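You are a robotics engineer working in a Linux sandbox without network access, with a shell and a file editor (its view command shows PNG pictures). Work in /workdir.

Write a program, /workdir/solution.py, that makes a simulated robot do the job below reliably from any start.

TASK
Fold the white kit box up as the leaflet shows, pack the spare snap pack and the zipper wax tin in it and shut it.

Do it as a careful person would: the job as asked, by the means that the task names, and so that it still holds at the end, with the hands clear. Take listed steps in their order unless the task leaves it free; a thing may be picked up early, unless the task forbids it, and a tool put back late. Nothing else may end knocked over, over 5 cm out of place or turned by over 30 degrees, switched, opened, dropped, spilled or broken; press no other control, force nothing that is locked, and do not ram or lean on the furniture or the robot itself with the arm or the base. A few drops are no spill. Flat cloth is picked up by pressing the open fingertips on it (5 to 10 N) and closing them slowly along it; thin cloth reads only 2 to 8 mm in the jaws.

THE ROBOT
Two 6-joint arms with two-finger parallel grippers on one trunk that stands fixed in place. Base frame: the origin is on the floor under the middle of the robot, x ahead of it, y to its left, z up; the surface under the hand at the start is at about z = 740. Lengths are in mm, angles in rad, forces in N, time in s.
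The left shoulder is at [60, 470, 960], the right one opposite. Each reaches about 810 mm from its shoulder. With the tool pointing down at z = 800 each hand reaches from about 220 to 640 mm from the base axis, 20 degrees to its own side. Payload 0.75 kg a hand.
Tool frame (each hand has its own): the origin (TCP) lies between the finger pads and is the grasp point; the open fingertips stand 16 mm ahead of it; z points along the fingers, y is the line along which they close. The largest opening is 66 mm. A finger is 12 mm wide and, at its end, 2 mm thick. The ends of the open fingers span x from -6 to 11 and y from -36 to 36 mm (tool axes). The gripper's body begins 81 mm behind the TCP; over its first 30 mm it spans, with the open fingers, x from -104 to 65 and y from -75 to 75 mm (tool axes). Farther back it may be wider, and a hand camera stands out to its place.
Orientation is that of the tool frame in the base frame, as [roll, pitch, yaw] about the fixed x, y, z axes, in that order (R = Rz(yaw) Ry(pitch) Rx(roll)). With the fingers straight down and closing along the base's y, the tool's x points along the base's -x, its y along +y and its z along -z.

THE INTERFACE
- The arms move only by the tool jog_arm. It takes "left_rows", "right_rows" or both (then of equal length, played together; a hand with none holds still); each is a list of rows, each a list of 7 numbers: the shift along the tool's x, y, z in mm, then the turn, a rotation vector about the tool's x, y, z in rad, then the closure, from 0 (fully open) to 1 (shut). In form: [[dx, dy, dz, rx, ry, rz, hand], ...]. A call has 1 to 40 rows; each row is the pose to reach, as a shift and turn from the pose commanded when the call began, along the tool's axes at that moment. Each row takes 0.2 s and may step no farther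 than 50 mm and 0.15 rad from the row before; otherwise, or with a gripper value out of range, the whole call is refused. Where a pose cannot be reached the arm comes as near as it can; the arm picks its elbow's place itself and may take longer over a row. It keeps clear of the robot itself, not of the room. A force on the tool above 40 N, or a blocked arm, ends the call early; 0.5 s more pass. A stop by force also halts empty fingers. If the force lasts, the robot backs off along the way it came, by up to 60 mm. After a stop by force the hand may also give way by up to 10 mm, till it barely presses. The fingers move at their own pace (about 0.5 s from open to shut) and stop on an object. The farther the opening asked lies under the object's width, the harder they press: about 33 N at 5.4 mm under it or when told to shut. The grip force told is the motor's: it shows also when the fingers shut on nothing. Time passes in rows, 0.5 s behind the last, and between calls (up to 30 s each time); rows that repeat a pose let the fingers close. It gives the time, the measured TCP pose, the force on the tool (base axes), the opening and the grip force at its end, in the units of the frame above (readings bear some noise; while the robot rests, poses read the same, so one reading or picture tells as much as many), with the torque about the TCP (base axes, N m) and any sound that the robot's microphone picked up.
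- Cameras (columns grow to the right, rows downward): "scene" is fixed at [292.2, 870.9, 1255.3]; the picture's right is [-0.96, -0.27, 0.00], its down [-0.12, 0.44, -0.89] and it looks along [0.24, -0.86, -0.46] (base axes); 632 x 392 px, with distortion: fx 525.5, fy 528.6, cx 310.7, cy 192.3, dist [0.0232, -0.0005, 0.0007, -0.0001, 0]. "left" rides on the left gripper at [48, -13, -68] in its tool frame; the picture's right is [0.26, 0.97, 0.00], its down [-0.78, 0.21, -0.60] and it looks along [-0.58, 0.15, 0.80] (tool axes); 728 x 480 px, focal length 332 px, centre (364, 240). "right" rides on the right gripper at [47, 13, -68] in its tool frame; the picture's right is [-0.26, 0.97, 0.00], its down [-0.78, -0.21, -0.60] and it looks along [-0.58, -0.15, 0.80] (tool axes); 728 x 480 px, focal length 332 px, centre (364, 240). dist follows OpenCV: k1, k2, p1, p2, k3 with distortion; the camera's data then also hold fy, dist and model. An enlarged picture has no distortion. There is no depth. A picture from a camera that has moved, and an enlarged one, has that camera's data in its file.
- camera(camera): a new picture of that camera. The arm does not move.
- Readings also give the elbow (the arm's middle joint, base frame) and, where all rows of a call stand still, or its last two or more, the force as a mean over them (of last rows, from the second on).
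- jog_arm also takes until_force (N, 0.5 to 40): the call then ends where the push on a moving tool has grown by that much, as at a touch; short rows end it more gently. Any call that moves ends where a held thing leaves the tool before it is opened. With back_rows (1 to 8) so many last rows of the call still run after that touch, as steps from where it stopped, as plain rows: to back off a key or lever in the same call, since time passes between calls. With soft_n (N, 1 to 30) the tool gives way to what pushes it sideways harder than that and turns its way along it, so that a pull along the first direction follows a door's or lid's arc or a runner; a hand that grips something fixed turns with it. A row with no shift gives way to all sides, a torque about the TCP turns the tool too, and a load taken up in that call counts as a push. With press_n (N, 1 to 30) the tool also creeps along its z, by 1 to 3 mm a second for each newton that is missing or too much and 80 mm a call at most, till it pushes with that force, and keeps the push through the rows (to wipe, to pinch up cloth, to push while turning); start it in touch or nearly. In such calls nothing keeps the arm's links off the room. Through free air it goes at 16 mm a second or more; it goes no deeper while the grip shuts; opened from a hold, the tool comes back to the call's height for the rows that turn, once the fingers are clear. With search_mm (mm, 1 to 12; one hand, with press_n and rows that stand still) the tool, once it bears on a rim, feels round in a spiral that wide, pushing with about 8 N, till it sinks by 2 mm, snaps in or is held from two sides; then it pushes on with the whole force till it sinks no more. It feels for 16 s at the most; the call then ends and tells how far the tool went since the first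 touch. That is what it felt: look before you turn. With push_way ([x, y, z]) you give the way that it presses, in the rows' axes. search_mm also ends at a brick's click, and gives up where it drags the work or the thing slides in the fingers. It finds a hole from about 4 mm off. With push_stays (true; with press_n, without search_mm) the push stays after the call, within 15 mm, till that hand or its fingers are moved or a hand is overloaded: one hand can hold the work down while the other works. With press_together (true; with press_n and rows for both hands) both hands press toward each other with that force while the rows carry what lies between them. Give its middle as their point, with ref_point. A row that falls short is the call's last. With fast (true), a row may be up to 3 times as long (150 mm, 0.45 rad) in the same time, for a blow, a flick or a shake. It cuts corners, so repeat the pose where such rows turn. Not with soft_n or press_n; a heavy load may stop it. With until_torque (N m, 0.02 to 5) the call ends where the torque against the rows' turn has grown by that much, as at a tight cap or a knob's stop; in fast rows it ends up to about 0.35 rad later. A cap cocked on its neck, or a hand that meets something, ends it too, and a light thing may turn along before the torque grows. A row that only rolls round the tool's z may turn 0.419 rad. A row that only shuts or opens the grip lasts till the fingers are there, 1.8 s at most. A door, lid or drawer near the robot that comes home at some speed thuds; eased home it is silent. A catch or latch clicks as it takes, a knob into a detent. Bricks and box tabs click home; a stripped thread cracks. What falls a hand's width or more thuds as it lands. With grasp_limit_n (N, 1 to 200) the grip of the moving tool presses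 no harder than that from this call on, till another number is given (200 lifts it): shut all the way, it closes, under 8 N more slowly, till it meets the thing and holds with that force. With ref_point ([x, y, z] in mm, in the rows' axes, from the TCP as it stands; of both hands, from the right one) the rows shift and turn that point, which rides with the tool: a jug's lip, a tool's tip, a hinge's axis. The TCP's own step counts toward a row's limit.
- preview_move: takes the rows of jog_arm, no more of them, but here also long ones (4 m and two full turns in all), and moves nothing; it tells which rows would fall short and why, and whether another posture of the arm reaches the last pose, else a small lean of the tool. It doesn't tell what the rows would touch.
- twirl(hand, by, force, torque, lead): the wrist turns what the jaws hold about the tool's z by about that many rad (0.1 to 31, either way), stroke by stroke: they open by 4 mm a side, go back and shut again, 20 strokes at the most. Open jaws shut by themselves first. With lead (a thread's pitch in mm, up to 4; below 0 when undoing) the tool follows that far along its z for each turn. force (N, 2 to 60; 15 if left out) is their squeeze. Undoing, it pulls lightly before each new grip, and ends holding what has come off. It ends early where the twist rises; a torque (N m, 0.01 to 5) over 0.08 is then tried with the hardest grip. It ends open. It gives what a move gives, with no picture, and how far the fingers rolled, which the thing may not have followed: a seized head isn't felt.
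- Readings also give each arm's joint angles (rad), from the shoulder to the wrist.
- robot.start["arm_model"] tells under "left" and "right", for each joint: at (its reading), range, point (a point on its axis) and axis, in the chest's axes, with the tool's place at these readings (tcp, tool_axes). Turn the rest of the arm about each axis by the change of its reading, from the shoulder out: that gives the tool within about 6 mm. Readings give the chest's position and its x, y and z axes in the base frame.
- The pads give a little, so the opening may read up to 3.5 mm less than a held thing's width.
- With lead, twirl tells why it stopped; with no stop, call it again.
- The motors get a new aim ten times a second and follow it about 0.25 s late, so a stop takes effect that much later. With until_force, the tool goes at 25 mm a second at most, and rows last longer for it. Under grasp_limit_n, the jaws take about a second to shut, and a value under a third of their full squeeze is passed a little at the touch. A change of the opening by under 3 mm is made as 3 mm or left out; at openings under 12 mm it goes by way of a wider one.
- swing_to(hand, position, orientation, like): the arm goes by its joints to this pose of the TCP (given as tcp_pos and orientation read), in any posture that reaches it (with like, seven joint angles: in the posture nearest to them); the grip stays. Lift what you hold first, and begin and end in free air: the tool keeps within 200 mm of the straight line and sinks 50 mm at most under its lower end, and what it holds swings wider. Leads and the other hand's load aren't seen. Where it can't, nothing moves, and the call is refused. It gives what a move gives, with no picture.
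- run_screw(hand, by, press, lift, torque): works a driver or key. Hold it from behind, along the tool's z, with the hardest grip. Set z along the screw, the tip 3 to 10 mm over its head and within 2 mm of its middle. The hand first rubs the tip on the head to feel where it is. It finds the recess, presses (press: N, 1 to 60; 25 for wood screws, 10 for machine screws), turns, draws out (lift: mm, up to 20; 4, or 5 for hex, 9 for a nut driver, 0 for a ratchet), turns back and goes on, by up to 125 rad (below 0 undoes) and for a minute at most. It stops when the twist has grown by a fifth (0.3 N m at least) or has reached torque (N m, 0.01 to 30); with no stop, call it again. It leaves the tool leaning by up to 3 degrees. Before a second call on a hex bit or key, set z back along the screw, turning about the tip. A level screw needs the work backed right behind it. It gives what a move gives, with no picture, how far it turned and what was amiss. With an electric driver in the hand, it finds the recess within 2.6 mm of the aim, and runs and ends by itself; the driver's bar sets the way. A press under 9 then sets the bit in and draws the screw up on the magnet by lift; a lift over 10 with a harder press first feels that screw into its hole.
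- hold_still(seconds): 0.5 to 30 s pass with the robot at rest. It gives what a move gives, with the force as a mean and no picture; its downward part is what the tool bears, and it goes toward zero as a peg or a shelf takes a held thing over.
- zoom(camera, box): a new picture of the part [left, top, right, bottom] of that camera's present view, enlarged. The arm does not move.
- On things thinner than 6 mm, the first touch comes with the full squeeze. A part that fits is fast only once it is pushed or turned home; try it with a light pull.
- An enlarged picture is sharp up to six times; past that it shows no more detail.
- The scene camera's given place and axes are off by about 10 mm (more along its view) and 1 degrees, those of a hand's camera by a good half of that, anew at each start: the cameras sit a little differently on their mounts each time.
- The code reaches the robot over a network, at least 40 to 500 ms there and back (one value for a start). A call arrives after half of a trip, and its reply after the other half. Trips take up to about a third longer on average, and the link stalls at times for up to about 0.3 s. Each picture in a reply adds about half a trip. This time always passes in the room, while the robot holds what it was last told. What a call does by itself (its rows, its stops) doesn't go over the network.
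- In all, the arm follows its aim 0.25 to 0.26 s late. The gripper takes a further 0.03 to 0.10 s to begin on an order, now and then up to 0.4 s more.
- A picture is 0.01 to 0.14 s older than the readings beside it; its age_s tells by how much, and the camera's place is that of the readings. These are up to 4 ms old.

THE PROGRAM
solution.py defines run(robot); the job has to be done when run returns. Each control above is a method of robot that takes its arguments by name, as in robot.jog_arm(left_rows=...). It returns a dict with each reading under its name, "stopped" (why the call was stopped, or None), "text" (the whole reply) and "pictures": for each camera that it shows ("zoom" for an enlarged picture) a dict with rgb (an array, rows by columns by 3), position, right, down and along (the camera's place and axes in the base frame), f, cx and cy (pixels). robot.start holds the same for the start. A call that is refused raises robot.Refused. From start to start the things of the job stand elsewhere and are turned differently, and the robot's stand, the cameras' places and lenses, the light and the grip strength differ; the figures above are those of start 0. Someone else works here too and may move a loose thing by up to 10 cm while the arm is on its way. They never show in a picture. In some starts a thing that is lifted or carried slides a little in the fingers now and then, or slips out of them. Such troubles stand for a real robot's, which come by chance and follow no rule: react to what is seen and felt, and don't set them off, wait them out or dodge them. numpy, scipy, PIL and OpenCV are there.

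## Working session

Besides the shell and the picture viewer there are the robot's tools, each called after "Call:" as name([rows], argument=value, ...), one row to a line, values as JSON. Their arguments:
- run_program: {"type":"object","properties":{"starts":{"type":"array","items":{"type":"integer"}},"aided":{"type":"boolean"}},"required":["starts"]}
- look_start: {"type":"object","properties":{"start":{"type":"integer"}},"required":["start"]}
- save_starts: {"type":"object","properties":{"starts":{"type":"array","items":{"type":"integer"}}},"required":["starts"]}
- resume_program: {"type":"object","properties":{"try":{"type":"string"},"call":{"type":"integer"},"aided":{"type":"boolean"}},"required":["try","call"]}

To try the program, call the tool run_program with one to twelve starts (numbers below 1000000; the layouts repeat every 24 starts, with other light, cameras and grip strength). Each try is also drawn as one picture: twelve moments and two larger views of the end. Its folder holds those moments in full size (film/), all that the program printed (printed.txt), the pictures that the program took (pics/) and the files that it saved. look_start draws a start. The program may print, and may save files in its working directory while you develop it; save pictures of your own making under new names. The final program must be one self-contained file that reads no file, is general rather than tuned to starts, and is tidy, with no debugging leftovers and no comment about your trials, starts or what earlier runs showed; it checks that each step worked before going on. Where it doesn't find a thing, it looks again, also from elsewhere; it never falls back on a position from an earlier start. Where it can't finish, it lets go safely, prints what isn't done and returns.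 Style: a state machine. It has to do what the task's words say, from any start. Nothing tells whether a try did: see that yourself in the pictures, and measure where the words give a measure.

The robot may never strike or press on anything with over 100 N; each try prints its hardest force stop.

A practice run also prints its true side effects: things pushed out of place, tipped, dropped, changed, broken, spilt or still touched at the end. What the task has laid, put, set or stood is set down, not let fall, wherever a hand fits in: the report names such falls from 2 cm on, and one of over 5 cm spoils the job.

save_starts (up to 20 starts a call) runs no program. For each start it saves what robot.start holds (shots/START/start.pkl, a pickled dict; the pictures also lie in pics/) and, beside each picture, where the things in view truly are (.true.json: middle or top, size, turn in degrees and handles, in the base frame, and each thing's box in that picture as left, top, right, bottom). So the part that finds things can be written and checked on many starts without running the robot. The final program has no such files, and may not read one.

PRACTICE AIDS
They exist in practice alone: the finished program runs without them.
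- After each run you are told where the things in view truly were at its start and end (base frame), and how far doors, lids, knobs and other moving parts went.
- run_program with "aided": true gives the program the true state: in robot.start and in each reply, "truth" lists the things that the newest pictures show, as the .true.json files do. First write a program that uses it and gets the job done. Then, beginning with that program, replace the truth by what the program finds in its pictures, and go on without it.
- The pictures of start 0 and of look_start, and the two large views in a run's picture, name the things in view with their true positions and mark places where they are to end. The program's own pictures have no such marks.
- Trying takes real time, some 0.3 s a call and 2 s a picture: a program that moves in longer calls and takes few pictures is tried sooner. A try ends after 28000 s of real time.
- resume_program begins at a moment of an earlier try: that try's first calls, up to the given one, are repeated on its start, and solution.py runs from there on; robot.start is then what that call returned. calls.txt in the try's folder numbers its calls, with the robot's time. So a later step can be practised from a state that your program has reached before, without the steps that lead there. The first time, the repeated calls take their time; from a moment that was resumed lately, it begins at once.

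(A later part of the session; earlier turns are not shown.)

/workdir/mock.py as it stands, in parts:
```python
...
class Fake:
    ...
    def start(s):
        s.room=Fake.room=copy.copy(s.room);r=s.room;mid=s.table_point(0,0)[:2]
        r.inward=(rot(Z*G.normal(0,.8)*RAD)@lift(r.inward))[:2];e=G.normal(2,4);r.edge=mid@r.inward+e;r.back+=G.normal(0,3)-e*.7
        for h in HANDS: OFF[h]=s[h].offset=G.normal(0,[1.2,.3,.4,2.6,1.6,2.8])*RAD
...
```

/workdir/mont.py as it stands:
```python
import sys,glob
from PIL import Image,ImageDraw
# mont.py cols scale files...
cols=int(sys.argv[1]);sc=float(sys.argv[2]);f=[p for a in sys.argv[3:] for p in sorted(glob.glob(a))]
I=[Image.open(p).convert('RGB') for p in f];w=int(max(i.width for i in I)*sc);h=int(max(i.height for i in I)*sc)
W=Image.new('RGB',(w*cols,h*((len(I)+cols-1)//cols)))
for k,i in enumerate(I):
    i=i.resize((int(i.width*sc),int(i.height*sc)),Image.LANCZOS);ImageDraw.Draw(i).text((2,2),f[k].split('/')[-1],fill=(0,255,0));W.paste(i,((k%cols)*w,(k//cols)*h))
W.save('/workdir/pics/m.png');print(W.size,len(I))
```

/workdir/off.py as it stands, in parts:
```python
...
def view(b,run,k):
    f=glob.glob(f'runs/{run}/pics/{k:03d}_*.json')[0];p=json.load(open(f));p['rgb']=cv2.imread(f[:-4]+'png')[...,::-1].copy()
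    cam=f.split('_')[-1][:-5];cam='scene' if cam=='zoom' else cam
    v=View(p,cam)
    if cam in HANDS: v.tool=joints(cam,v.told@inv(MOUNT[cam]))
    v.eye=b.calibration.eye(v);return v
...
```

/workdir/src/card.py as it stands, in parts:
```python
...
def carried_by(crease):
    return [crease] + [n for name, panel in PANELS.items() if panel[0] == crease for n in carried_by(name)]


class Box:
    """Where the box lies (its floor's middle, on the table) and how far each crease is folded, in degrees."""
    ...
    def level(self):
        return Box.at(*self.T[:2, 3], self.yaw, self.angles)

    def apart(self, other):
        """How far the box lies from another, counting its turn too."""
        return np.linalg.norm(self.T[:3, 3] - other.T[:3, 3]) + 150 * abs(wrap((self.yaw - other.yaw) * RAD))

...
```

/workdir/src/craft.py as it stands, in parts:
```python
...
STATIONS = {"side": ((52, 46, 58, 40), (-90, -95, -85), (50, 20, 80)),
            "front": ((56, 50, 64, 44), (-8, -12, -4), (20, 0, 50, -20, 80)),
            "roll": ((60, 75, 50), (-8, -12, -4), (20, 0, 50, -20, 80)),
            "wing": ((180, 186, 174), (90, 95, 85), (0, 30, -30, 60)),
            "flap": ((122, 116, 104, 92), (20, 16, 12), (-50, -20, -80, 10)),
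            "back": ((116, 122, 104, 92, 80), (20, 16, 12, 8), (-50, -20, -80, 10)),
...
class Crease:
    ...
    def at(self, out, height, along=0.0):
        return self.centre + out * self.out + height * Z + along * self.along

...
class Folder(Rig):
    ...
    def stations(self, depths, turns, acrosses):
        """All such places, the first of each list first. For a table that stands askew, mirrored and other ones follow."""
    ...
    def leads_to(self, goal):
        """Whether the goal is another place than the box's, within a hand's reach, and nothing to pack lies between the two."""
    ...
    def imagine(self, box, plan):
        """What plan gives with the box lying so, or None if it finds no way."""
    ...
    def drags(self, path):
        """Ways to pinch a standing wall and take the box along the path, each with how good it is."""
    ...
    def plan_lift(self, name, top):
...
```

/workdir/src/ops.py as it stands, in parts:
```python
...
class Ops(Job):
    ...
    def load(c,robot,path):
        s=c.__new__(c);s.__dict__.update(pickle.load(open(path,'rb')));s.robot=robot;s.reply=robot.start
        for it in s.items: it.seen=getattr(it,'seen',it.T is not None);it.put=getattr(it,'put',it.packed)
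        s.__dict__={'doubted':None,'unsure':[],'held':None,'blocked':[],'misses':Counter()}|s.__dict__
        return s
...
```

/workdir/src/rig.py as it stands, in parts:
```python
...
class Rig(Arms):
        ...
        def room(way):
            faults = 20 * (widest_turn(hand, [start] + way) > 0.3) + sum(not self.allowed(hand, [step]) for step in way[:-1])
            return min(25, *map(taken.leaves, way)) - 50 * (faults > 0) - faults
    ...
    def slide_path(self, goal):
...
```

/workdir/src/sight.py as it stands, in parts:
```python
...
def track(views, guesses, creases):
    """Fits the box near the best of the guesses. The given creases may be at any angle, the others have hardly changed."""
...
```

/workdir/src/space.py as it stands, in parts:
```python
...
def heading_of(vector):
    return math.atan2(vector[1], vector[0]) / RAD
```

```bash
cd /workdir; cat src/ops.py; cat off.py; cat plan.py; cat brief.py; cat dev.sh
```

```text
from job import *
from dev import extra
import pickle,time,os
np.set_printoptions(precision=1,suppress=True,linewidth=200)
import builtins,sys
if 'mock' not in sys.argv[0] and os.path.exists('solution.py') and os.getcwd()!='/workdir':
    _P=builtins.print;_L=open('log.txt','w',buffering=1);builtins.print=lambda *a,**k:_P(*a,file=_L)
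NAMES={'front':'front wall','top':'wall top','inner':'inner wall','back':'back wall','lid':'lid','flap':'lid flap'}
for s,n in ((-1,'left'),(1,'right')):
    NAMES['side',s]=n+' side';NAMES['wing',s]=n+' lid wing';NAMES['ear',s,-1]=n+' front ear';NAMES['ear',s,1]=n+' back ear'
def short(k): return k if isinstance(k,str) else k[0][0]+''.join('-+'[x>0] for x in k[1:])
def packv(v):
    d={k:x for k,x in v.__dict__.items() if k not in('smooth','hidden','shade','rgb','pallor')};d['png']=cv2.imencode('.png',v.rgb)[1];return d
def unpackv(d):
    v=View(dict(rgb=cv2.imdecode(d['png'],1),f=d['focus'][0],fy=d['focus'][1],cx=d['centre'][0],cy=d['centre'][1],position=d['told'][:3,3],right=d['told'][:3,0],down=d['told'][:3,1],along=d['told'][:3,2]),d['camera'],d['tool']);v.eye=d['eye'];return v
def fmt(A): return ' '.join(f'{short(k)}={v:.0f}' for k,v in A.items() if abs(v)>.9 and not(k[0] in('side','ear') and A.get('inner',0)>80 and abs(v-91)<3.5))
class Ops(Job):
    probing=False;truth=None;t=0;n=0;mock=False;cheat=True;stop=None;cap=1100
    def take(s,r):
        super().take(r)
        if s.truth is None: s.truth={};s.n=-1
        s.t=r.get('time_s',s.t);s.n+=1
        if s.n>s.cap: raise GiveUp('cap')
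        for t in r.get('truth') or []:
            k=t['name'].replace('white kit box ','');o=s.truth.get(k)
            if o and 'centre' in t and k in('white kit box','spare snap pack','zipper wax tin') and (math.dist(o['centre'],t['centre'])>25 or t['tilt']>6 and t['tilt']>o['tilt']+3): print('  ~',s.n,k,o['centre'],'->',t['centre'],'tilt',t['tilt']) if k!='white kit box' or not s.__dict__.get('moving') else 0
            s.truth[k]=t
        e=[l for l in extra(r) if l.strip()] if 'text' in r else []
        if e and 'time_s' in r and len(r.get('pictures') or [])<2: print('  !',s.n,[l[:160] for l in e])
        return r
    def true_angles(s): return {k:float(s.truth[n]['now']) for k,n in NAMES.items() if n in s.truth}
    def true_error(s):
        t=s.truth.get('white kit box')
        return f"tilt {t['tilt']} true-est {np.r_[np.array(t['centre'][:2])-s.box.T[:2,3],(t['yaw']-s.box.yaw+90)%180-90]}" if t else ''
    def views(s):
        s.last=super().views();return s.last
    def follow(s):
        if s.mock: s.unsure=[];return [1]
        before,creases=s.box,list(s.unsure)
        import rig;t0=rig.track;got=[]
        rig.track=lambda *a:(got.append(t0(*a)),got[0])[1]
        r=super().follow();rig.track=t0;A=s.true_angles()
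        o='est: '+' '.join(f'{short(k)}={v:.0f}' for k,v in got[0].box.angles.items() if k in creases or abs(v-A.get(k,v))>9)+f' fit {got[0].share:.2f}'
        print(f'look #{s.n} t={s.t:.0f}',fmt(A),o,'moved',offset(s.box.T,before.T)[[0,1,5]]/[1,1,RAD],s.true_error())
        pickle.dump(dict(views=[packv(v) for v in s.last],creases=creases,before=before,box=s.box,true=A,truth=s.truth.get('white kit box'),hands={h:s[h].step for h in HANDS},items=[it.T for it in s.items],n=s.n),open('looks.pkl','ab'))
        return r
    def spot_items(s,views):
        if s.mock:
            for it in s.items:
                t=s.truth[it.name];it.seen=True
                if it.T is None: it.T=pose(rot(Z*t['yaw']*RAD),[*t['centre'][:2],TABLE])
            return
        super().spot_items(views)
        print('    items',*[None if not it.seen else (np.array(s.truth[it.name]['centre'][:2])-it.T[:2,3]).round() if it.name in s.truth else it.T[:2,3].round() for it in s.items])
    def confirm(s):
        if s.mock: return
        import rig;F=rig.Fit;got=[]
        rig.Fit=lambda *a,**k:(got.append(F(*a,**k)),got[0])[1]
        try: super().confirm()
        finally:
            rig.Fit=F
            for f in got: print('    confirm',f.expected,round(f.share,2),offset(f.box.T,s.box.T)[[0,1,5]]/[1,1,RAD])
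    def probe(s,hand,step=None):
        if s.mock or not s.truth or not s.probing: print('    probe gap',s[hand].gap,'F',s[hand].force,'err',None if step is None else s[hand].tip-tip_of(step.T));return
        F=s[hand].force;s.picture('scene');print('    probe',fmt(s.true_angles()),s.true_error(),'gap',s[hand].gap,'F',F,'err',None if step is None else s[hand].tip-tip_of(step.T))
    def aim_at(s,hand,item):
        if s.mock: return True
        T=item.T;r=super().aim_at(hand,item);print('    aim',r,None if item.T is None else offset(item.T,T)[[0,1,5]]/[1,1,RAD]);return r
    def attempt(s,what):
        print('#--',what,s.attempts[what]+1,'call',s.n);super().attempt(what)
    def press(b,force=HOLD,**steps):
        if len(steps)==1:
            for h,st in steps.items(): print('  holder',h,apply(inv(b.box.T),tip_of(st.T))[:2].round(),'pitch',round(math.asin(-st.T[2,2])/RAD))
        super().press(force,**steps)
    def carry(b,goal):
        print('#carry',goal.T[:2,3].round(),round(goal.yaw));b.moving=1;super().carry(goal);print('#c->',b.box.T[:2,3].round(),round(b.box.yaw))
    def slide(b,goal):
        print('#slide',goal.T[:2,3].round(),round(goal.yaw));b.moving=1;super().slide(goal);print('#s->',b.box.T[:2,3].round(),round(b.box.yaw))
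    def arrange(b,*a):
        r=super().arrange(*a);b.moving=0;return r
    def fetch(s,item,places):
        print('#fetch',item.name)
        if s.mock: w=s.plan_fetch(item,places)[1][1:]
        super().fetch(item,places)
        if s.mock: item.T=pose(p=tip_of(w[-1].T)-tip_of(w[0].T))@item.T
    def transfer(s,item,places):
        super().transfer(item,places);print('#shifted',item.name,item.T[:2,3].round())
    def puller(s,goal):
        r=super().puller(goal);print('#single',r[0][-1].T[:2,3].round());return r
    def search(s,item):
        print('#search',item.name);super().search(item)
    def roll_front(s):
        r=super().roll_front();s.clicks+=2*s.mock;return r
    def flap_inside(s):
        if s.mock: return True
        r=super().flap_inside();print('    flap inside',r,fmt(s.true_angles()));return r
    def calibrate(s):
        super().calibrate();print('misfits',s.calibration.misfits,'room',round(heading_of(s.room.inward),1),round(s.room.edge),round(s.room.back))
    def save(s,tag):
        if s.mock: return
        d={k:v for k,v in s.__dict__.items() if k not in('robot','reply','last')};c=d['calibration']=copy.copy(s.calibration);c.fits=[]
        v=d['scene']=copy.copy(s.scene);v.rgb=v.smooth=v.hidden=v.shade=v.pallor=None
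        pickle.dump(d,open(f'state_{s.n}.pkl','wb'));print('#== state',tag,'call',s.n)
    @classmethod
    def load(c,robot,path):
        s=c.__new__(c);s.__dict__.update(pickle.load(open(path,'rb')));s.robot=robot;s.reply=robot.start
        for it in s.items: it.seen=getattr(it,'seen',it.T is not None);it.put=getattr(it,'put',it.packed)
        s.__dict__={'doubted':None,'unsure':[],'held':None,'blocked':[],'misses':Counter()}|s.__dict__
        return s
def _saving(name):
    def state(s):
        if name==s.stop: return 'done'
        s.save(name);return getattr(Job,name)(s)
    setattr(Ops,name,state)
for _n in 'sides ears front roll lock wings flap back pack lower tuck shut'.split(): _saving(_n)
def go(robot,path=None,state='survey',**k):
    b=Ops.load(robot,path) if path else Ops(robot);b.__dict__.update(k)
    b.state=state
    try: b.run();print('END done')
    except (Stuck,GiveUp) as e: print('END',e)
    return b
def auto(robot,cands,**k):
    """cands: (run,call,state); picks the one whose arms match the start"""
    def d(c):
        a=pickle.load(open(f'/workdir/runs/{c[0]}/state_{c[1]}.pkl','rb'))
        return abs(a['t']-robot.start['time_s'])
    c=min(cands,key=d);print('resume',c,d(c));return go(robot,f'/workdir/runs/{c[0]}/state_{c[1]}.pkl',c[2],**k)
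"""offline looks: pictures of an unaided run, with the calibration of a logged run on the same start"""
from plan import *
class R: start={}
def view(b,run,k):
    f=glob.glob(f'runs/{run}/pics/{k:03d}_*.json')[0];p=json.load(open(f));p['rgb']=cv2.imread(f[:-4]+'png')[...,::-1].copy()
    cam=f.split('_')[-1][:-5];cam='scene' if cam=='zoom' else cam
    v=View(p,cam)
    if cam in HANDS: v.tool=joints(cam,v.told@inv(MOUNT[cam]))
    v.eye=b.calibration.eye(v);return v
def overlay(views,box,name='pics/m.png',scale=.6):
    out=[]
    for v in views:
        im=v.rgb[...,::-1].copy()
        for n,T in box.frames().items():
            P=v.project(apply(T,lift(SIDES[n][0])));cv2.polylines(im,[P.round().astype('i4')],True,(0,0,255),1)
        out.append(cv2.resize(im,None,fx=scale*480/im.shape[0],fy=scale*480/im.shape[0],interpolation=cv2.INTER_AREA))
    return np.hstack(out)
def stack(rows):
    w=max(r.shape[1] for r in rows);cv2.imwrite('pics/m.png',np.vstack([np.pad(r,((0,0),(0,w-r.shape[1]),(0,0))) for r in rows]))
import os;os.environ['OMP_NUM_THREADS']=os.environ['OPENBLAS_NUM_THREADS']='1'
import sys,json,glob; sys.path.insert(0,'/workdir/src')
from ops import *
S=pickle.load(open('/workdir/scenes.pkl','rb'));ROOMS=pickle.load(open('/workdir/rooms.pkl','rb'))
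def stage(n):
    A={}
    if n>=1: A|={('side',s):87.5 for s in(-1,1)}|{('ear',s,w):-15 for s in(-1,1) for w in(-1,1)}
    if n>=2: A|={('ear',s,w):90 for s in(-1,1) for w in(-1,1)}
    if n>=3: A|={'front':45}
    if n>=4: A|={'front':90,'top':93,'inner':87}
    if n>=5: A|={('wing',s):97 for s in(-1,1)}
    if n>=6: A|={'flap':61}
    if n>=7: A|={'back':40}
    return A
def make(n,st=0,items=True):
    class R: start=pickle.load(open(f'/workdir/shots/{n}/start.pkl','rb'))
    b=Job(R);b.room=ROOMS[n];b.box=Box(S[n][1],stage(st))
    th={t['name']:t for t in json.load(open(glob.glob(f'/workdir/shots/{n}/pics/*scene*.true.json')[0]))['things']}
    for it in b.items:
        t=th[it.name];it.T=pose(rot(Z*t['yaw']*RAD),[*t['centre'][:2],TABLE]) if items else None
    return b
def fmap(b,plans,depths,turns,acrosses):
    for t in turns:
        print('turn',t,'across',acrosses)
        for d in depths:
            row=[]
            for a in acrosses:
                box=b.station(d,t,a);row.append(''.join(k if b.imagine(box,p) else '.' for k,p in plans.items())+('*' if abs(b.room.depth(box.T[:3,3])-d)>1 or abs(box.T[1,3]-a)>4 else ' '))
            print('  ',d,*row)
import sys,re,os
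for d in sys.argv[1:]:
    f=d+'/log.txt' if os.path.exists(d+'/log.txt') else d+'/printed.txt'
    out=[];prev={}
    for l in open(f):
        l=l.rstrip()
        if l.startswith('#--'):
            m=re.match(r'#-- (.*) (\d+) call (\d+)',l);w=re.sub(r"folding |[(),' ]|packing the |the ",'',m[1])[:10];out.append(f"| {w}"+(f'#{m[2]}' if m[2]!='1' else '')+f'@{m[3]}')
        elif l.startswith('#inject'): out.append('{'+l[8:50]+'}')
        elif l.startswith(('#carry','#slide','#fetch','#search')): out.append(l.split()[0][1:].upper())
        elif l.startswith('While'): out.append('<'+l.split(': ',1)[1][:60]+'>')
        elif l.startswith('look'):
            A=dict(re.findall(r'([a-z+-]+)=(-?\d+)',l.split('est:')[0]));A.pop('t');ch=[f'{k}={v}' for k,v in A.items() if abs(int(v)-int(prev.get(k,0)))>3];prev|=A
            out+=ch
            if 'est:' in l:
                E=dict(re.findall(r'([a-z+-]+)=(-?\d+)',l.split('est:')[1]));out+=[f'(est {k}={v})' for k,v in E.items() if abs(int(v)-int(prev.get(k,v)))>4]
            m=re.search(r'fit ([\d.]+)',l)
            if m and float(m[1])<.6: out.append('fit'+m[1])
        elif l.startswith('  !'): out.append('!'+l.split("['")[-1].split('["')[-1][:38].replace('heard: ',''))
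        elif l.startswith('  ~') and 'white' in l: out.append('~box')
        elif l.startswith(('END','Not done','Trace')): out.append(l[:200])
    print(d[5:],' '.join(out)[:int(os.environ.get('W',1500))])
cat > /workdir/solution.py <<'F'
import sys; sys.path.insert(0,'/workdir/src')
from ops import *
def run(robot):
    go(robot)
F
```

```bash
cd /workdir; cat runs/080_start480004/printed.txt | head -40; wc -l runs/080_start480004/calls.txt; sed -n 85,175p runs/080_start480004/calls.txt | cut -c1-200; W=1500 python brief.py runs/081_start480004; cat keep/peek_stub.py
```

```text
While raising the sides: a hand met something on its way down.
While raising the sides: the zipper wax tin is out of reach.
While raising the sides: the zipper wax tin is out of reach.
While raising the sides: the zipper wax tin is out of reach.
While raising the sides: the zipper wax tin is out of reach.
While raising the sides: the zipper wax tin is out of reach.
Giving up, as folding ('side', 1) did not work. Not done: raising the sides, turning the ears in, raising the front wall, rolling the front wall in, locking its tabs, folding the lid's wings, folding the lid's flap, raising the back wall, packing the snap pack and the tin, lowering the lid, tucking the flap in, pressing the lid shut.
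209 runs/080_start480004/calls.txt
85 187.4 s jog_arm
86 188.6 s jog_arm
87 193.9 s jog_arm
88 194.1 s camera
89 194.5 s zoom
90 194.8 s camera
91 195.2 s camera
92 197.9 s jog_arm
93 201.6 s jog_arm
94 201.9 s zoom
95 203.3 s jog_arm
96 204.2 s jog_arm
97 205.3 s jog_arm
98 207.1 s jog_arm
99 208.5 s jog_arm
100 210.2 s jog_arm
101 211.4 s jog_arm
102 215.0 s jog_arm
103 215.2 s camera
104 215.6 s zoom
105 215.9 s camera
106 216.3 s camera
107 218.6 s jog_arm
108 221.6 s jog_arm
109 221.9 s zoom
110 223.4 s jog_arm
111 225.4 s jog_arm
112 226.3 s jog_arm
113 229.7 s jog_arm
114 230.9 s jog_arm
115 234.1 s jog_arm
116 239.4 s jog_arm
117 246.2 s hold_still
118 249.9 s jog_arm
119 251.1 s jog_arm
120 253.1 s jog_arm
121 254.1 s jog_arm
122 257.2 s jog_arm
123 258.6 s jog_arm
124 261.8 s jog_arm
125 262.0 s camera
126 262.4 s zoom
127 262.7 s camera
128 263.1 s camera
129 278.8 s jog_arm
130 286.8 s jog_arm
131 287.1 s zoom
132 288.8 s jog_arm
133 290.0 s jog_arm
134 291.0 s jog_arm
135 292.2 s jog_arm
136 300.4 s jog_arm
137 300.7 s camera
138 301.1 s zoom
139 301.5 s camera
140 301.9 s camera
141 305.3 s jog_arm
142 313.3 s jog_arm
143 313.5 s zoom
144 315.2 s jog_arm
145 316.2 s jog_arm
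146 317.2 s jog_arm
147 318.3 s jog_arm
148 319.3 s jog_arm
149 322.7 s jog_arm
150 322.9 s zoom
151 324.8 s jog_arm
152 327.9 s jog_arm
153 332.9 s jog_arm
154 339.6 s hold_still
155 343.4 s jog_arm
156 344.5 s jog_arm
157 345.9 s jog_arm
158 346.8 s jog_arm
159 350.2 s jog_arm
160 351.3 s jog_arm
161 359.2 s jog_arm
162 359.4 s camera
163 359.8 s zoom
164 360.1 s camera
165 360.5 s camera
166 391.6 s jog_arm
167 392.6 s jog_arm
168 393.6 s jog_arm
169 394.7 s jog_arm
170 394.9 s camera
171 395.4 s zoom
172 395.9 s camera
173 396.3 s camera
174 420.1 s jog_arm
175 421.1 s jog_arm
081_start480004 | findingbox@0 | side-1@37 SLIDE fit0.08 SLIDE fit0.13 SLIDE SLIDE s-=86 e--=-12 e-+=-12 | side1@127 CARRY s+=89 e+-=-24 e++=-24 | ear-11@170 e-+=92 | ear-1-1@195 e--=93 | ear11@223 s+=85 e++=94 | ear1-1@249 e+-=94 | front@276 CARRY CARRY s+=89 front=44 | rollingfro@335 !click, click'] front=90 top=80 inner=100 | lockingits@362 top=90 inner=90 | wing-1@375 CARRY w-=98 | wing1@416 w+=4 | wing1#2@440 w+=98 | flap@466 CARRY flap=64 | back@507 back=39 flap=60 | takingzipp@531 | drawingspa@552 FETCH | takingspar@570 | loweringli@595 | tuckingfla@602 back=90 lid=58 lid=95 flap=85 END done
import sys; sys.path.insert(0,'/workdir/src')
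from ops import *
import builtins
def run(robot):
    P=lambda *a:sys.stdout.write(' '.join(map(str,a))+'\n')
    P([l for l in robot.start['text'].splitlines() if not any(k in l for k in('joint','elbow','chest','torque'))])
    T={}
    for c in ('scene','left','right'):
        for t in robot.camera(camera=c)['truth']: T[t['name'].replace('white kit box ','')]=t
    P(fmt({k:float(T[n]['now']) for k,n in NAMES.items() if n in T}),{k:T['white kit box'][k] for k in('centre','yaw','tilt')} if 'white kit box' in T else '')
    v=View(robot.start['pictures']['scene'] if 'scene' in robot.start.get('pictures',{}) else robot.camera(camera='scene')['pictures']['scene'],'scene')
    c=v.project(np.array([T['white kit box']['centre']])+[0,0,50])[0]
    robot.zoom(camera='scene',box=[int(x) for x in np.r_[c-[130,95],c+[130,75]].clip(0,[632,392]*2)])
```

```bash
cd /workdir; cp keep/peek_stub.py solution.py; ls runs/080_start480004/pics | tail -70 | tr '\n' ' '; ls runs | tail -5
```

```text
150_scene.json 150_scene.png 151_zoom.json 151_zoom.png 152_left.json 152_left.png 153_right.json 153_right.png 157_zoom.json 157_zoom.png 164_scene.json 164_scene.png 165_zoom.json 165_zoom.png 166_left.json 166_left.png 167_right.json 167_right.png 170_zoom.json 170_zoom.png 178_zoom.json 178_zoom.png 192_scene.json 192_scene.png 193_zoom.json 193_zoom.png 194_left.json 194_left.png 195_right.json 195_right.png 201_scene.json 201_scene.png 202_zoom.json 202_zoom.png 203_left.json 203_left.png 204_right.json 204_right.png 210_scene.json 210_scene.png 211_zoom.json 211_zoom.png 212_left.json 212_left.png 213_right.json 213_right.png 219_scene.json 219_scene.png 220_zoom.json 220_zoom.png 221_left.json 221_left.png 222_right.json 222_right.png 228_scene.json 228_scene.png 229_zoom.json 229_zoom.png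 230_left.json 230_left.png 231_right.json 231_right.png 237_scene.json 237_scene.png 238_zoom.json 238_zoom.png 239_left.json 239_left.png 240_right.json 240_right.png 080_start480022
081_start480004
081_start480014
081_start480018
082_start480018
```

Call:
resume_program(try="080_start480004", call=161, aided=true)

```text
start 480004: the program ran to its end; ended at 361 s after 5 calls; force stops 0; side effects: none; picture: runs/083_start480004/film.png
truly, at the start (base frame, mm): white kit box middle [414.0, 115.0, 741.0], turned 136.0 degrees; spare snap pack middle [574.0, -359.0, 749.0], turned -75.0 degrees; white kit box inside top [413.0, 113.0, 743.0], turned 136.0 degrees; zipper wax tin middle [341.0, -245.0, 749.0], turned -121.0 degrees; white kit box back wall middle [349.0, 47.0, 741.0], turned to -0.0 degrees (shut 90.0, open 0.0); white kit box right back ear middle [268.0, 127.0, 741.0], turned to 0.0 degrees (shut 90.0, open 0.0); white kit box lid middle [287.0, -18.0, 741.0], turned to -0.0 degrees (shut 90.0, open 0.0); white kit box left back ear middle [432.0, -31.0, 741.0], turned to 0.0 degrees (shut 90.0, open 0.0); white kit box right side middle [332.0, 194.0, 741.0], turned to 0.0 degrees (shut 90.0, open 0.0); white kit box right lid wing middle [211.0, 51.0, 741.0], turned to 0.0 degrees (shut 90.0, open 0.0); white kit box left side middle [497.0, 35.0, 741.0], turned to -0.0 degrees (shut 90.0, open 0.0); white kit box left lid wing middle [359.0, -91.0, 741.0], turned to 0.0 degrees (shut 90.0, open 0.0); white kit box front wall middle [480.0, 183.0, 741.0], turned to -0.0 degrees (shut 90.0, open 0.0); white kit box lid flap middle [229.0, -78.0, 741.0], turned to 0.0 degrees (shut 90.0, open 0.0); white kit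 box right front ear middle [396.0, 260.0, 741.0], turned to -0.0 degrees (shut 90.0, open 0.0); white kit box wall top middle [501.0, 205.0, 741.0], turned to -0.0 degrees (shut 90.0, open 0.0)
truly, at the end (base frame, mm): white kit box middle [328.0, 57.0, 742.0], turned -98.0 degrees; spare snap pack middle [574.0, -359.0, 749.0], turned -75.0 degrees; white kit box inside top [329.0, 56.0, 743.0], turned -98.0 degrees; zipper wax tin middle [341.0, -245.0, 749.0], turned -121.0 degrees; white kit box left side middle [340.0, 143.0, 769.0], turned to 88.9 degrees (shut 90.0, open 0.0); white kit box left front ear middle [253.0, 168.0, 769.0], turned to -25.5 degrees (shut 90.0, open 0.0); white kit box left back ear middle [430.0, 143.0, 769.0], turned to -25.5 degrees (shut 90.0, open 0.0); white kit box right side middle [312.0, -56.0, 742.0], turned to 0.0 degrees (shut 90.0, open 0.0); white kit box right back ear middle [403.0, -69.0, 742.0], turned to 0.0 degrees (shut 90.0, open 0.0); white kit box front wall middle [234.0, 70.0, 741.0], turned to -0.4 degrees (shut 90.0, open 0.0); white kit box wall top middle [204.0, 74.0, 741.0], turned to 0.0 degrees (shut 90.0, open 0.0); white kit box right front ear middle [220.0, -43.0, 742.0], turned to 0.2 degrees (shut 90.0, open 0.0); white kit box back wall middle [421.0, 44.0, 742.0], turned to 0.0 degrees (shut 90.0, open 0.0); white kit box inner wall middle [174.0, 78.0, 741.0], turned to -0.0 degrees (shut 90.0, open 0.0); white kit box left lid wing middle [526.0, 132.0, 742.0], turned to 0.1 degrees (shut 90.0, open 0.0); white kit box right lid wing middle [498.0, -71.0, 742.0], turned to 0.0 degrees (shut 90.0, open 0.0)
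truly, parts that move: white kit box back wall turns from 90 (shut) to 0 (open) degrees: -0 at the start, -0 to -0 on the way, 0 at the end; white kit box right back ear turns from 90 (shut) to 0 (open) degrees: 0 at the start, 0 to 0 on the way, 0 at the end; white kit box lid turns from 90 (shut) to 0 (open) degrees: -0 at the start, -0 to -0 on the way, 0 at the end; white kit box left back ear turns from 90 (shut) to 0 (open) degrees: 0 at the start, -51.7 to 0.1 on the way, -25.5 at the end; white kit box right side turns from 90 (shut) to 0 (open) degrees: 0 at the start, 0 to 0.1 on the way, 0 at the end; white kit box right lid wing turns from 90 (shut) to 0 (open) degrees: 0 at the start, 0 to 0.1 on the way, 0 at the end; white kit box left side turns from 90 (shut) to 0 (open) degrees: -0 at the start, -0 to 152.9 on the way, 88.9 at the end; white kit box left lid wing turns from 90 (shut) to 0 (open) degrees: 0 at the start, 0 to 0.1 on the way, 0.1 at the end
['time_s: 359.2', 'left_tcp_pos: [327.2, 227.1, 997.6]', 'left_orientation: [3.138, 0.246, 1.993]', 'left_ft_force: [0.4, -1.1, -5.2]', 'left_finger_gap: 65.6', 'left_finger_force: 0.1', 'right_tcp_pos: [325.9, -223.8, 993.9]', 'right_orientation: [-3.116, 0.276, -1.939]', 'right_ft_force: [4.7, 2.4, -0.8]', 'right_finger_gap: 66.0', 'right_finger_force: 0.1']
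s-=89 e--=-26 e-+=-26 {'centre': [328.0, 57.0, 742.0], 'yaw': -98.0, 'tilt': 0}
```

```bash
cd /workdir; cat > t60.py <<'E'
from off import *
b=Ops.load(R,'runs/081_start480004/state_127.pkl') if 0 else None
class R0: start=pickle.load(open('/workdir/shots/4/start.pkl','rb'))
b=Ops.load(R0,'runs/081_start480004/state_127.pkl')
print(b.room.edge,b.room.back,heading_of(b.room.inward),b.box.T[:2,3],b.box.yaw,[it.T[:2,3] for it in b.items])
vs=[view(b,'080_start480004',k) for k in (193,194,195)]
box=Box.at(328,57,-98,{('side',-1):88.5,('ear',-1,-1):-18,('ear',-1,1):-18})
fit=track(vs,[box],carried_by(('side',-1)))
print(fit.share,fit.box.T[:2,3],fit.box.yaw,fmt(fit.box.angles))
b.box=fit.box.level()
plan=lambda rig: rig.plan_lift(('side',1),158)
print('here',bool(b.imagine(b.box,plan)))
try: plan(b)
except Stuck as e: print(e)
import time
t=time.time()
for k,box in enumerate(b.stations(*STATIONS['side'])):
    if k>40: break
    ok=bool(b.imagine(box,plan))
    print(k,box.T[:2,3].round(),round(box.yaw),ok,b.box.apart(box).round(),ok and b.leads_to(box),round(time.time()-t,1))
print(list(b.drags(b.slide_path(next(b.stations(*STATIONS['side'])))[:2]))[:1])
E
python t60.py 2>&1 | cut -c1-220
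```

```text
259.0728331092061 346.3174972632348 -0.6458406982258206 [322.1  37.6] -98.34189684664733 [array([ 573.1, -358.8]), array([ 340.5, -244.8])]
0.9625748502994012 [329.   55.8] -98.18400419169336 s-=89 e--=-22 e-+=-26
here True
0 [312.  50.] -91 False 38.0 False 0.9
1 [311.  20.] -91 True 60.0 True 2.0
2 [308.  50.] -96 False 29.0 False 2.0
3 [306.  50.] -91 True 44.0 True 2.9
4 [312.  80.] -91 False 49.0 False 3.9
5 [307.  20.] -96 False 48.0 False 3.9
6 [311.  50.] -86 False 52.0 False 4.0
7 [305.  20.] -91 True 63.0 True 4.8
8 [306.  50.] -96 False 31.0 False 4.9
9 [312.  50.] -91 False 37.0 False 5.8
10 [308.  80.] -96 False 39.0 False 5.9
11 [311.  20.] -86 False 73.0 False 5.9
12 [306.  80.] -91 True 53.0 True 6.9
13 [305.  20.] -96 False 50.0 False 6.9
14 [311.  50.] -86 False 52.0 False 7.0
15 [312.  20.] -91 True 59.0 True 7.9
16 [308.  50.] -96 False 29.0 False 7.9
17 [302.  50.] -91 True 48.0 True 8.9
18 [311.  80.] -86 False 63.0 False 8.9
19 [306.  80.] -96 False 40.0 False 8.9
20 [311.  20.] -86 False 73.0 False 8.9
21 [313.  80.] -91 False 49.0 False 9.9
22 [307.  20.] -96 False 48.0 False 10.0
23 [311.  50.] -86 False 52.0 False 10.0
24 [302.  20.] -91 True 65.0 True 11.0
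25 [300.  50.] -96 False 37.0 False 11.0
26 [311.  80.] -86 False 63.0 False 11.0
27 [308.  80.] -96 False 39.0 False 11.0
28 [311.  20.] -86 False 73.0 False 11.1
29 [302.  80.] -91 True 56.0 True 11.9
30 [299.  20.] -96 False 53.0 False 12.0
31 [311.  50.] -86 False 52.0 False 12.0
32 [311.  80.] -86 False 63.0 False 12.0
33 [300.  80.] -96 False 44.0 False 12.1
34 [311.  20.] -86 False 73.0 False 12.1
35 [311.  80.] -86 False 63.0 False 12.1
36 [311.  -2.] -91 False 80.0 False 13.3
37 [312.  48.] -91 False 39.0 False 14.4
38 [307.  -2.] -96 False 68.0 False 14.4
39 [305.  -2.] -91 True 82.0 True 15.5
40 [311. -48.] -91 True 125.0 True 16.5
[(0.3, 'left', [<motion.Step object at 0x7fb7c6ad3110>, <motion.Step object at 0x7fb7c6ad21b0>, <motion.Step object at 0x7fb7c6ad3e90>, <motion.Step object at 0x7fb7c6ad2390>])]
```

```bash
cd /workdir; cat >> t60.py <<'E'
for m in range(4):
    b.misses[('side',1)]=m
    print(m,bool(b.imagine(b.box,plan)),[(k,b.leads_to(box)) for k,box in zip(range(60),b.stations(*STATIONS['side'])) if b.imagine(box,plan)][:8])
E
sed -i 's/if k>40: break/break/' t60.py; python t60.py 2>&1 | cut -c1-220 | tail -4; python mont.py 3 0.6 runs/080_start480004/pics/{151_zoom,157_zoom,165_zoom,170_zoom,178_zoom,193_zoom}.png
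```

```text
0 True [(1, True), (3, True), (7, True), (12, True), (15, True), (17, True), (24, True), (29, True)]
1 False []
2 False []
3 False []
(1137, 466) 6
```

View /workdir/pics/m.png

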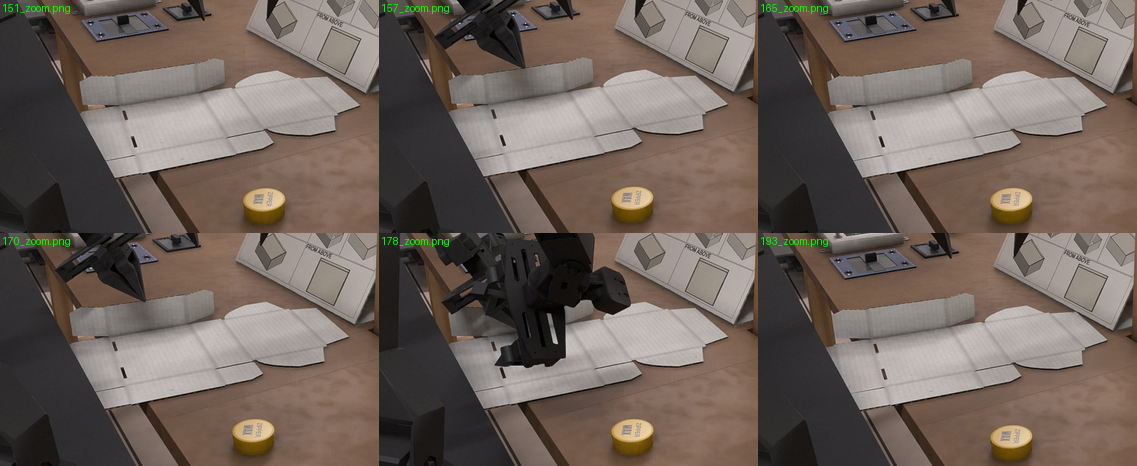

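Call:
resume_program(try="080_start480004", call=132, aided=true)

```text
start 480004: the program ran to its end; ended at 291 s after 5 calls; force stops 0; side effects: none; picture: runs/084_start480004/film.png
truly, at the start (base frame, mm): white kit box middle [414.0, 115.0, 741.0], turned 136.0 degrees; spare snap pack middle [574.0, -359.0, 749.0], turned -75.0 degrees; white kit box inside top [413.0, 113.0, 743.0], turned 136.0 degrees; zipper wax tin middle [341.0, -245.0, 749.0], turned -121.0 degrees; white kit box back wall middle [349.0, 47.0, 741.0], turned to -0.0 degrees (shut 90.0, open 0.0); white kit box right back ear middle [268.0, 127.0, 741.0], turned to 0.0 degrees (shut 90.0, open 0.0); white kit box lid middle [287.0, -18.0, 741.0], turned to -0.0 degrees (shut 90.0, open 0.0); white kit box left back ear middle [432.0, -31.0, 741.0], turned to 0.0 degrees (shut 90.0, open 0.0); white kit box right side middle [332.0, 194.0, 741.0], turned to 0.0 degrees (shut 90.0, open 0.0); white kit box right lid wing middle [211.0, 51.0, 741.0], turned to 0.0 degrees (shut 90.0, open 0.0); white kit box left side middle [497.0, 35.0, 741.0], turned to -0.0 degrees (shut 90.0, open 0.0); white kit box left lid wing middle [359.0, -91.0, 741.0], turned to 0.0 degrees (shut 90.0, open 0.0); white kit box front wall middle [480.0, 183.0, 741.0], turned to -0.0 degrees (shut 90.0, open 0.0); white kit box lid flap middle [229.0, -78.0, 741.0], turned to 0.0 degrees (shut 90.0, open 0.0); white kit box right front ear middle [396.0, 260.0, 741.0], turned to -0.0 degrees (shut 90.0, open 0.0); white kit box wall top middle [501.0, 205.0, 741.0], turned to -0.0 degrees (shut 90.0, open 0.0)
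truly, at the end (base frame, mm): white kit box middle [320.0, 45.0, 742.0], turned -97.0 degrees; spare snap pack middle [574.0, -359.0, 749.0], turned -75.0 degrees; white kit box inside top [322.0, 45.0, 743.0], turned -97.0 degrees; zipper wax tin middle [341.0, -245.0, 749.0], turned -121.0 degrees; white kit box left side middle [331.0, 131.0, 769.0], turned to 89.2 degrees (shut 90.0, open 0.0); white kit box front wall middle [226.0, 57.0, 741.0], turned to -0.1 degrees (shut 90.0, open 0.0); white kit box left front ear middle [243.0, 155.0, 769.0], turned to -25.6 degrees (shut 90.0, open 0.0); white kit box wall top middle [196.0, 60.0, 741.0], turned to 0.1 degrees (shut 90.0, open 0.0); white kit box back wall middle [413.0, 33.0, 742.0], turned to 0.0 degrees (shut 90.0, open 0.0); white kit box left back ear middle [421.0, 132.0, 769.0], turned to -25.5 degrees (shut 90.0, open 0.0); white kit box inner wall middle [165.0, 64.0, 741.0], turned to 0.0 degrees (shut 90.0, open 0.0); white kit box right side middle [306.0, -68.0, 742.0], turned to 0.1 degrees (shut 90.0, open 0.0); white kit box right front ear middle [214.0, -57.0, 742.0], turned to 0.0 degrees (shut 90.0, open 0.0); white kit box right back ear middle [397.0, -80.0, 742.0], turned to 0.0 degrees (shut 90.0, open 0.0); white kit box lid middle [502.0, 22.0, 742.0], turned to -0.0 degrees (shut 90.0, open 0.0); white kit box left lid wing middle [517.0, 123.0, 742.0], turned to 0.1 degrees (shut 90.0, open 0.0)
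truly, parts that move: white kit box back wall turns from 90 (shut) to 0 (open) degrees: -0 at the start, -0 to -0 on the way, 0 at the end; white kit box right back ear turns from 90 (shut) to 0 (open) degrees: 0 at the start, 0 to 0 on the way, 0 at the end; white kit box lid turns from 90 (shut) to 0 (open) degrees: -0 at the start, -0 to -0 on the way, -0 at the end; white kit box left back ear turns from 90 (shut) to 0 (open) degrees: 0 at the start, -51.7 to 0.1 on the way, -25.5 at the end; white kit box right side turns from 90 (shut) to 0 (open) degrees: 0 at the start, 0 to 0.1 on the way, 0.1 at the end; white kit box right lid wing turns from 90 (shut) to 0 (open) degrees: 0 at the start, 0 to 0.1 on the way, 0 at the end; white kit box left side turns from 90 (shut) to 0 (open) degrees: -0 at the start, -0 to 152.9 on the way, 89.2 at the end; white kit box left lid wing turns from 90 (shut) to 0 (open) degrees: 0 at the start, 0 to 0.1 on the way, 0.1 at the end
['time_s: 288.8', 'left_tcp_pos: [312.1, 76.9, 800.4]', 'left_orientation: [-2.584, 0.049, -2.066]', 'left_ft_force: [-1.2, 1.1, 2.3]', 'left_finger_gap: 0.0', 'left_finger_force: 25.4', 'right_tcp_pos: [325.2, -225.4, 995.3]', 'right_orientation: [-3.105, 0.269, -1.946]', 'right_ft_force: [2.6, 1.1, -1.0]', 'right_finger_gap: 66.0', 'right_finger_force: 0.1']
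s-=89 e--=-26 e-+=-26 {'centre': [320.0, 45.0, 742.0], 'yaw': -97.0, 'tilt': 0}
```

```bash
cd /workdir; cat src/motion.py
```

```text
from base import *
# ---8<---
# ---------------------------------------------------------------- arms

HANDS = ("left", "right")
OTHER = {"left": "right", "right": "left"}
SHOULDER = {"left": np.array([60.0, 470, 960]), "right": np.array([60.0, -470, 960])}
UPPER_ARM, FOREARM, WRIST, ELBOW_OFFSET = 305.9, 300.0, 199.8, 0.1965
JOINT_LOW = np.array([-3.05, -1.7, 0.035, -3.05, -1.833, -3.05])
JOINT_HIGH = np.array([3.05, 1.222, 3.107, 3.05, 2.199, 3.05])
STIFFNESS = np.array([43, 265, 227, 10, 37, 10]) * 1000.0
TIP = 16.0
OPEN = 66.0


def joints(hand, T):
    """Joint angles that put the tool at T (elbow up), stretched out where T is too far."""
    R = T[:3, :3]
    w = T[:3, 3] - WRIST * R[:, 2] - SHOULDER[hand]
    azimuth, radius = math.atan2(w[1], w[0]), math.hypot(w[0], w[1])
    d = min(max(math.hypot(radius, w[2]), 50), UPPER_ARM + FOREARM - 1e-6)
    bend = math.acos((d * d - UPPER_ARM ** 2 - FOREARM ** 2) / (2 * UPPER_ARM * FOREARM))
    lean = math.atan2(radius, w[2]) - math.atan2(FOREARM * math.sin(bend), UPPER_ARM + FOREARM * math.cos(bend))
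    M = (rot(Z * azimuth) @ rot(Y * (lean + bend))).T @ R
    return np.array([azimuth, lean - ELBOW_OFFSET, bend + ELBOW_OFFSET, math.atan2(M[1, 2], M[0, 2]),
                     math.acos(min(max(M[2, 2], -1), 1)), math.atan2(M[2, 1], -M[2, 0])])


def chain(hand, q):
    """The axis of each joint, a point on it, and the tool's pose."""
    links = (0 * Z, rot(Y * ELBOW_OFFSET) @ Z * UPPER_ARM, FOREARM * Z, 0 * Z, 0 * Z, WRIST * Z)
    R, p, directions, points = np.eye(3), SHOULDER[hand], [], []
    for angle, axis, link in zip(q, (Z, Y, Y, Z, Y, Z), links):
        directions.append(R @ axis)
        points.append(p)
        R = R @ rot(axis * angle)
        p = p + R @ link
    return np.array(directions), np.array(points), pose(R, p)


def forward(hand, q):
    return chain(hand, q)[2]


def tip_of(T):
    return apply(T, TIP * Z)


def widest_turn(hand, way):
    """The most that a joint turns from one step of a way to the next."""
    return np.abs(np.diff([joints(hand, step.T) for step in way], axis=0)).max()


def trailing(hand, T):
    """How far each joint trails its command by friction, when turning forward and when turning back."""
    radius = np.linalg.norm((T[:3, 3] - SHOULDER[hand])[:2])
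    return (np.array([-3.5, 2, -2.5, -5, -4.5, -5]) / 1000,
            np.array([3.2, 6.7 + 0.072 * radius, 15.3, 5, 5, 5]) / 1000)


class Step:
    """A pose for the tool, with the opening of its fingers and the force that their tips are to push with."""

    def __init__(self, T, gap=None, push=(0, 0, 0)):
        self.T, self.gap, self.push = T, gap, np.array(push, float)

    def toward(self, other, t):
        return Step(blend(self.T, other.T, t), (1 - t) * self.gap + t * other.gap, (1 - t) * self.push + t * other.push)

    def shifted(self, shift):
        return Step(pose(p=shift) @ self.T, self.gap)


class Arm:
    """Keeps track of one arm's command and leads it by the offsets, friction and softness of its joints."""

    def __init__(self, hand, reading):
        self.hand = hand
        self.offset = np.zeros(6)
        self.read(reading)
        self.aim = Step(self.told, self.gap)
        self.push = np.zeros(3)

    def read(self, reading):
        R = Rotation.from_euler("xyz", reading[self.hand + "_orientation"]).as_matrix()
        self.told = pose(R, reading[self.hand + "_tcp_pos"])
        self.q = joints(self.hand, self.told)
        self.gap = reading[self.hand + "_finger_gap"]
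        self.force = np.array(reading[self.hand + "_ft_force"], float)

    @property
    def now(self):
        return forward(self.hand, self.q + self.offset)

    @property
    def tip(self):
        return tip_of(self.now)

    @property
    def step(self):
        return Step(self.now, self.aim.gap, self.push)

    def astray(self):
        """Whether the tool is farther from its command than the softness of the joints explains."""
        D = inv(self.aim.T) @ self.told
        return np.linalg.norm(D[:3, 3]) > 25 or np.linalg.norm(rotvec(D[:3, :3])) > 0.12

    def spare(self, T):
        """How far (rad) the arm is at T from its nearest limit or dead point; negative if T is out of reach."""
        q = joints(self.hand, T)
        told = q - self.offset
        return min((told - JOINT_LOW).min() - 0.08, (JOINT_HIGH - told).min() - 0.08, min(q[4], told[4]) - 0.2,
                   min(q[2], told[2]) - ELBOW_OFFSET - 0.2)

    def loaded(self, step):
        """The joint readings that the motors have to aim at for a step, friction aside."""
        q = joints(self.hand, step.T)
        if step.push.any():
            directions, points, _ = chain(self.hand, q)
            q = q + np.cross(directions, tip_of(step.T) - points) @ step.push / STIFFNESS
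        return q - self.offset

    def lead(self, steps):
        """Commands that make the tool pass through the steps."""
        last = self.loaded(self.step)
        lag = wrap(last - joints(self.hand, self.aim.T))
        self.way = np.zeros(6)
        commands = []
        for step in steps:
            q = self.loaded(step)
            change = wrap(q - last)
            moved = np.abs(change) > 0.0015
            self.way[moved] = np.sign(change[moved])
            last = np.where(moved, q, last)
            ahead, back = trailing(self.hand, step.T)
            lag = np.where(self.way > 0, ahead, np.where(self.way < 0, back, lag))
            commands.append(Step(forward(self.hand, q - lag), step.gap))
        self.push = steps[-1].push
        return commands

    def relearn(self):
        """After a move through free air, the reading tells where the command must lie."""
        ahead, back = trailing(self.hand, self.told)
        lag = np.clip(wrap(self.q - joints(self.hand, self.aim.T)), ahead, back)
        lag = np.where(self.way > 0, ahead, np.where(self.way < 0, back, lag))
        self.aim = Step(forward(self.hand, self.q - lag), self.aim.gap)


def between(paths, mm, rad):
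    """Fills in equally long lists of steps so that no hand goes farther than mm or rad at a time."""
    filled = {hand: [] for hand in paths}
    for i in range(1, len(next(iter(paths.values())))):
        count = 1
        for path in paths.values():
            a, b = path[i - 1], path[i]
            D = inv(a.T) @ b.T
            count = max(count, math.ceil(np.linalg.norm(D[:3, 3]) / mm), math.ceil(np.linalg.norm(b.push - a.push) / 4),
                        math.ceil(np.linalg.norm(rotvec(D[:3, :3])) / rad))
        for hand, path in paths.items():
            filled[hand] += [path[i - 1].toward(path[i], (k + 1) / count) for k in range(count)]
    return filled


class Arms:
    def __init__(self, robot):
        self.robot = robot
        self.arm = {hand: Arm(hand, robot.start) for hand in HANDS}
        self.clicks = 0
        self.take(robot.start)

    def __getitem__(self, hand):
        return self.arm[hand]

    def take(self, reply):
        self.reply = reply
        self.clicks += sum(line.count("click") for line in reply.get("text", "").splitlines() if line.startswith("heard"))
        for hand, arm in self.arm.items():
            if hand + "_tcp_pos" in reply:
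                arm.read(reply)
        return reply

    def send(self, commands, **options):
        """Plays commands; returns False if the robot stopped early or ended short of them."""
        commands = between({hand: [self[hand].aim] + path for hand, path in commands.items()}, 48, 0.145)
        for first in range(0, len(next(iter(commands.values()))), 40):
            rows = {}
            for hand, path in commands.items():
                rows[hand + "_rows"] = []
                for step in path[first:first + 40]:
                    D = inv(self[hand].aim.T) @ step.T
                    row = [*D[:3, 3], *rotvec(D[:3, :3]), np.clip(1 - step.gap / OPEN, 0, 1)]
                    rows[hand + "_rows"].append([float(value) for value in row])
            self.take(self.robot.jog_arm(**rows, **options))
            for hand, path in commands.items():
                self[hand].aim = path[:first + 40][-1]
            if self.reply["stopped"] or "out of reach" in self.reply["text"] and any(self[hand].astray() for hand in commands):
                for hand in commands:
                    self[hand].aim, self[hand].push = Step(self[hand].told, self[hand].aim.gap), np.zeros(3)
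                return False
        return True

    def move(self, speed, free=False, **paths):
        """Moves the tools through their lists of steps, at speed in mm/s; free says that they end touching nothing."""
        paths = {hand: [self[hand].step] + path for hand, path in paths.items()}
        wanted = between(paths, speed * 0.2, min(0.12, 0.02 + speed * 0.001))
        done = self.send({hand: self[hand].lead(path) for hand, path in wanted.items()})
        if done and free:
            for hand in paths:
                self[hand].relearn()
        return done

    def place(self, speed, within=1.5, **paths):
        """A move through free air that is corrected until the fingertips are read at their goal."""
        done = self.move(speed, True, **paths)
        for _ in range(2):
            paths = {hand: path[-1:] for hand, path in paths.items()
                     if np.linalg.norm(self[hand].tip - tip_of(path[-1].T)) > within}
            if not done or not paths:
                break
            done = self.move(speed, True, **paths)
        return done

    def grip(self, hand, gap, **options):
        return self.send({hand: [Step(self[hand].aim.T, gap)]}, **options)

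    def wait(self, seconds):
        self.take(self.robot.hold_still(seconds=seconds))
```

```bash
cd /workdir; cat > solution.py <<'E'
def run(robot):
    print(robot.start['stopped']); print(robot.start['text'])
E
```

```text
(no output)
```

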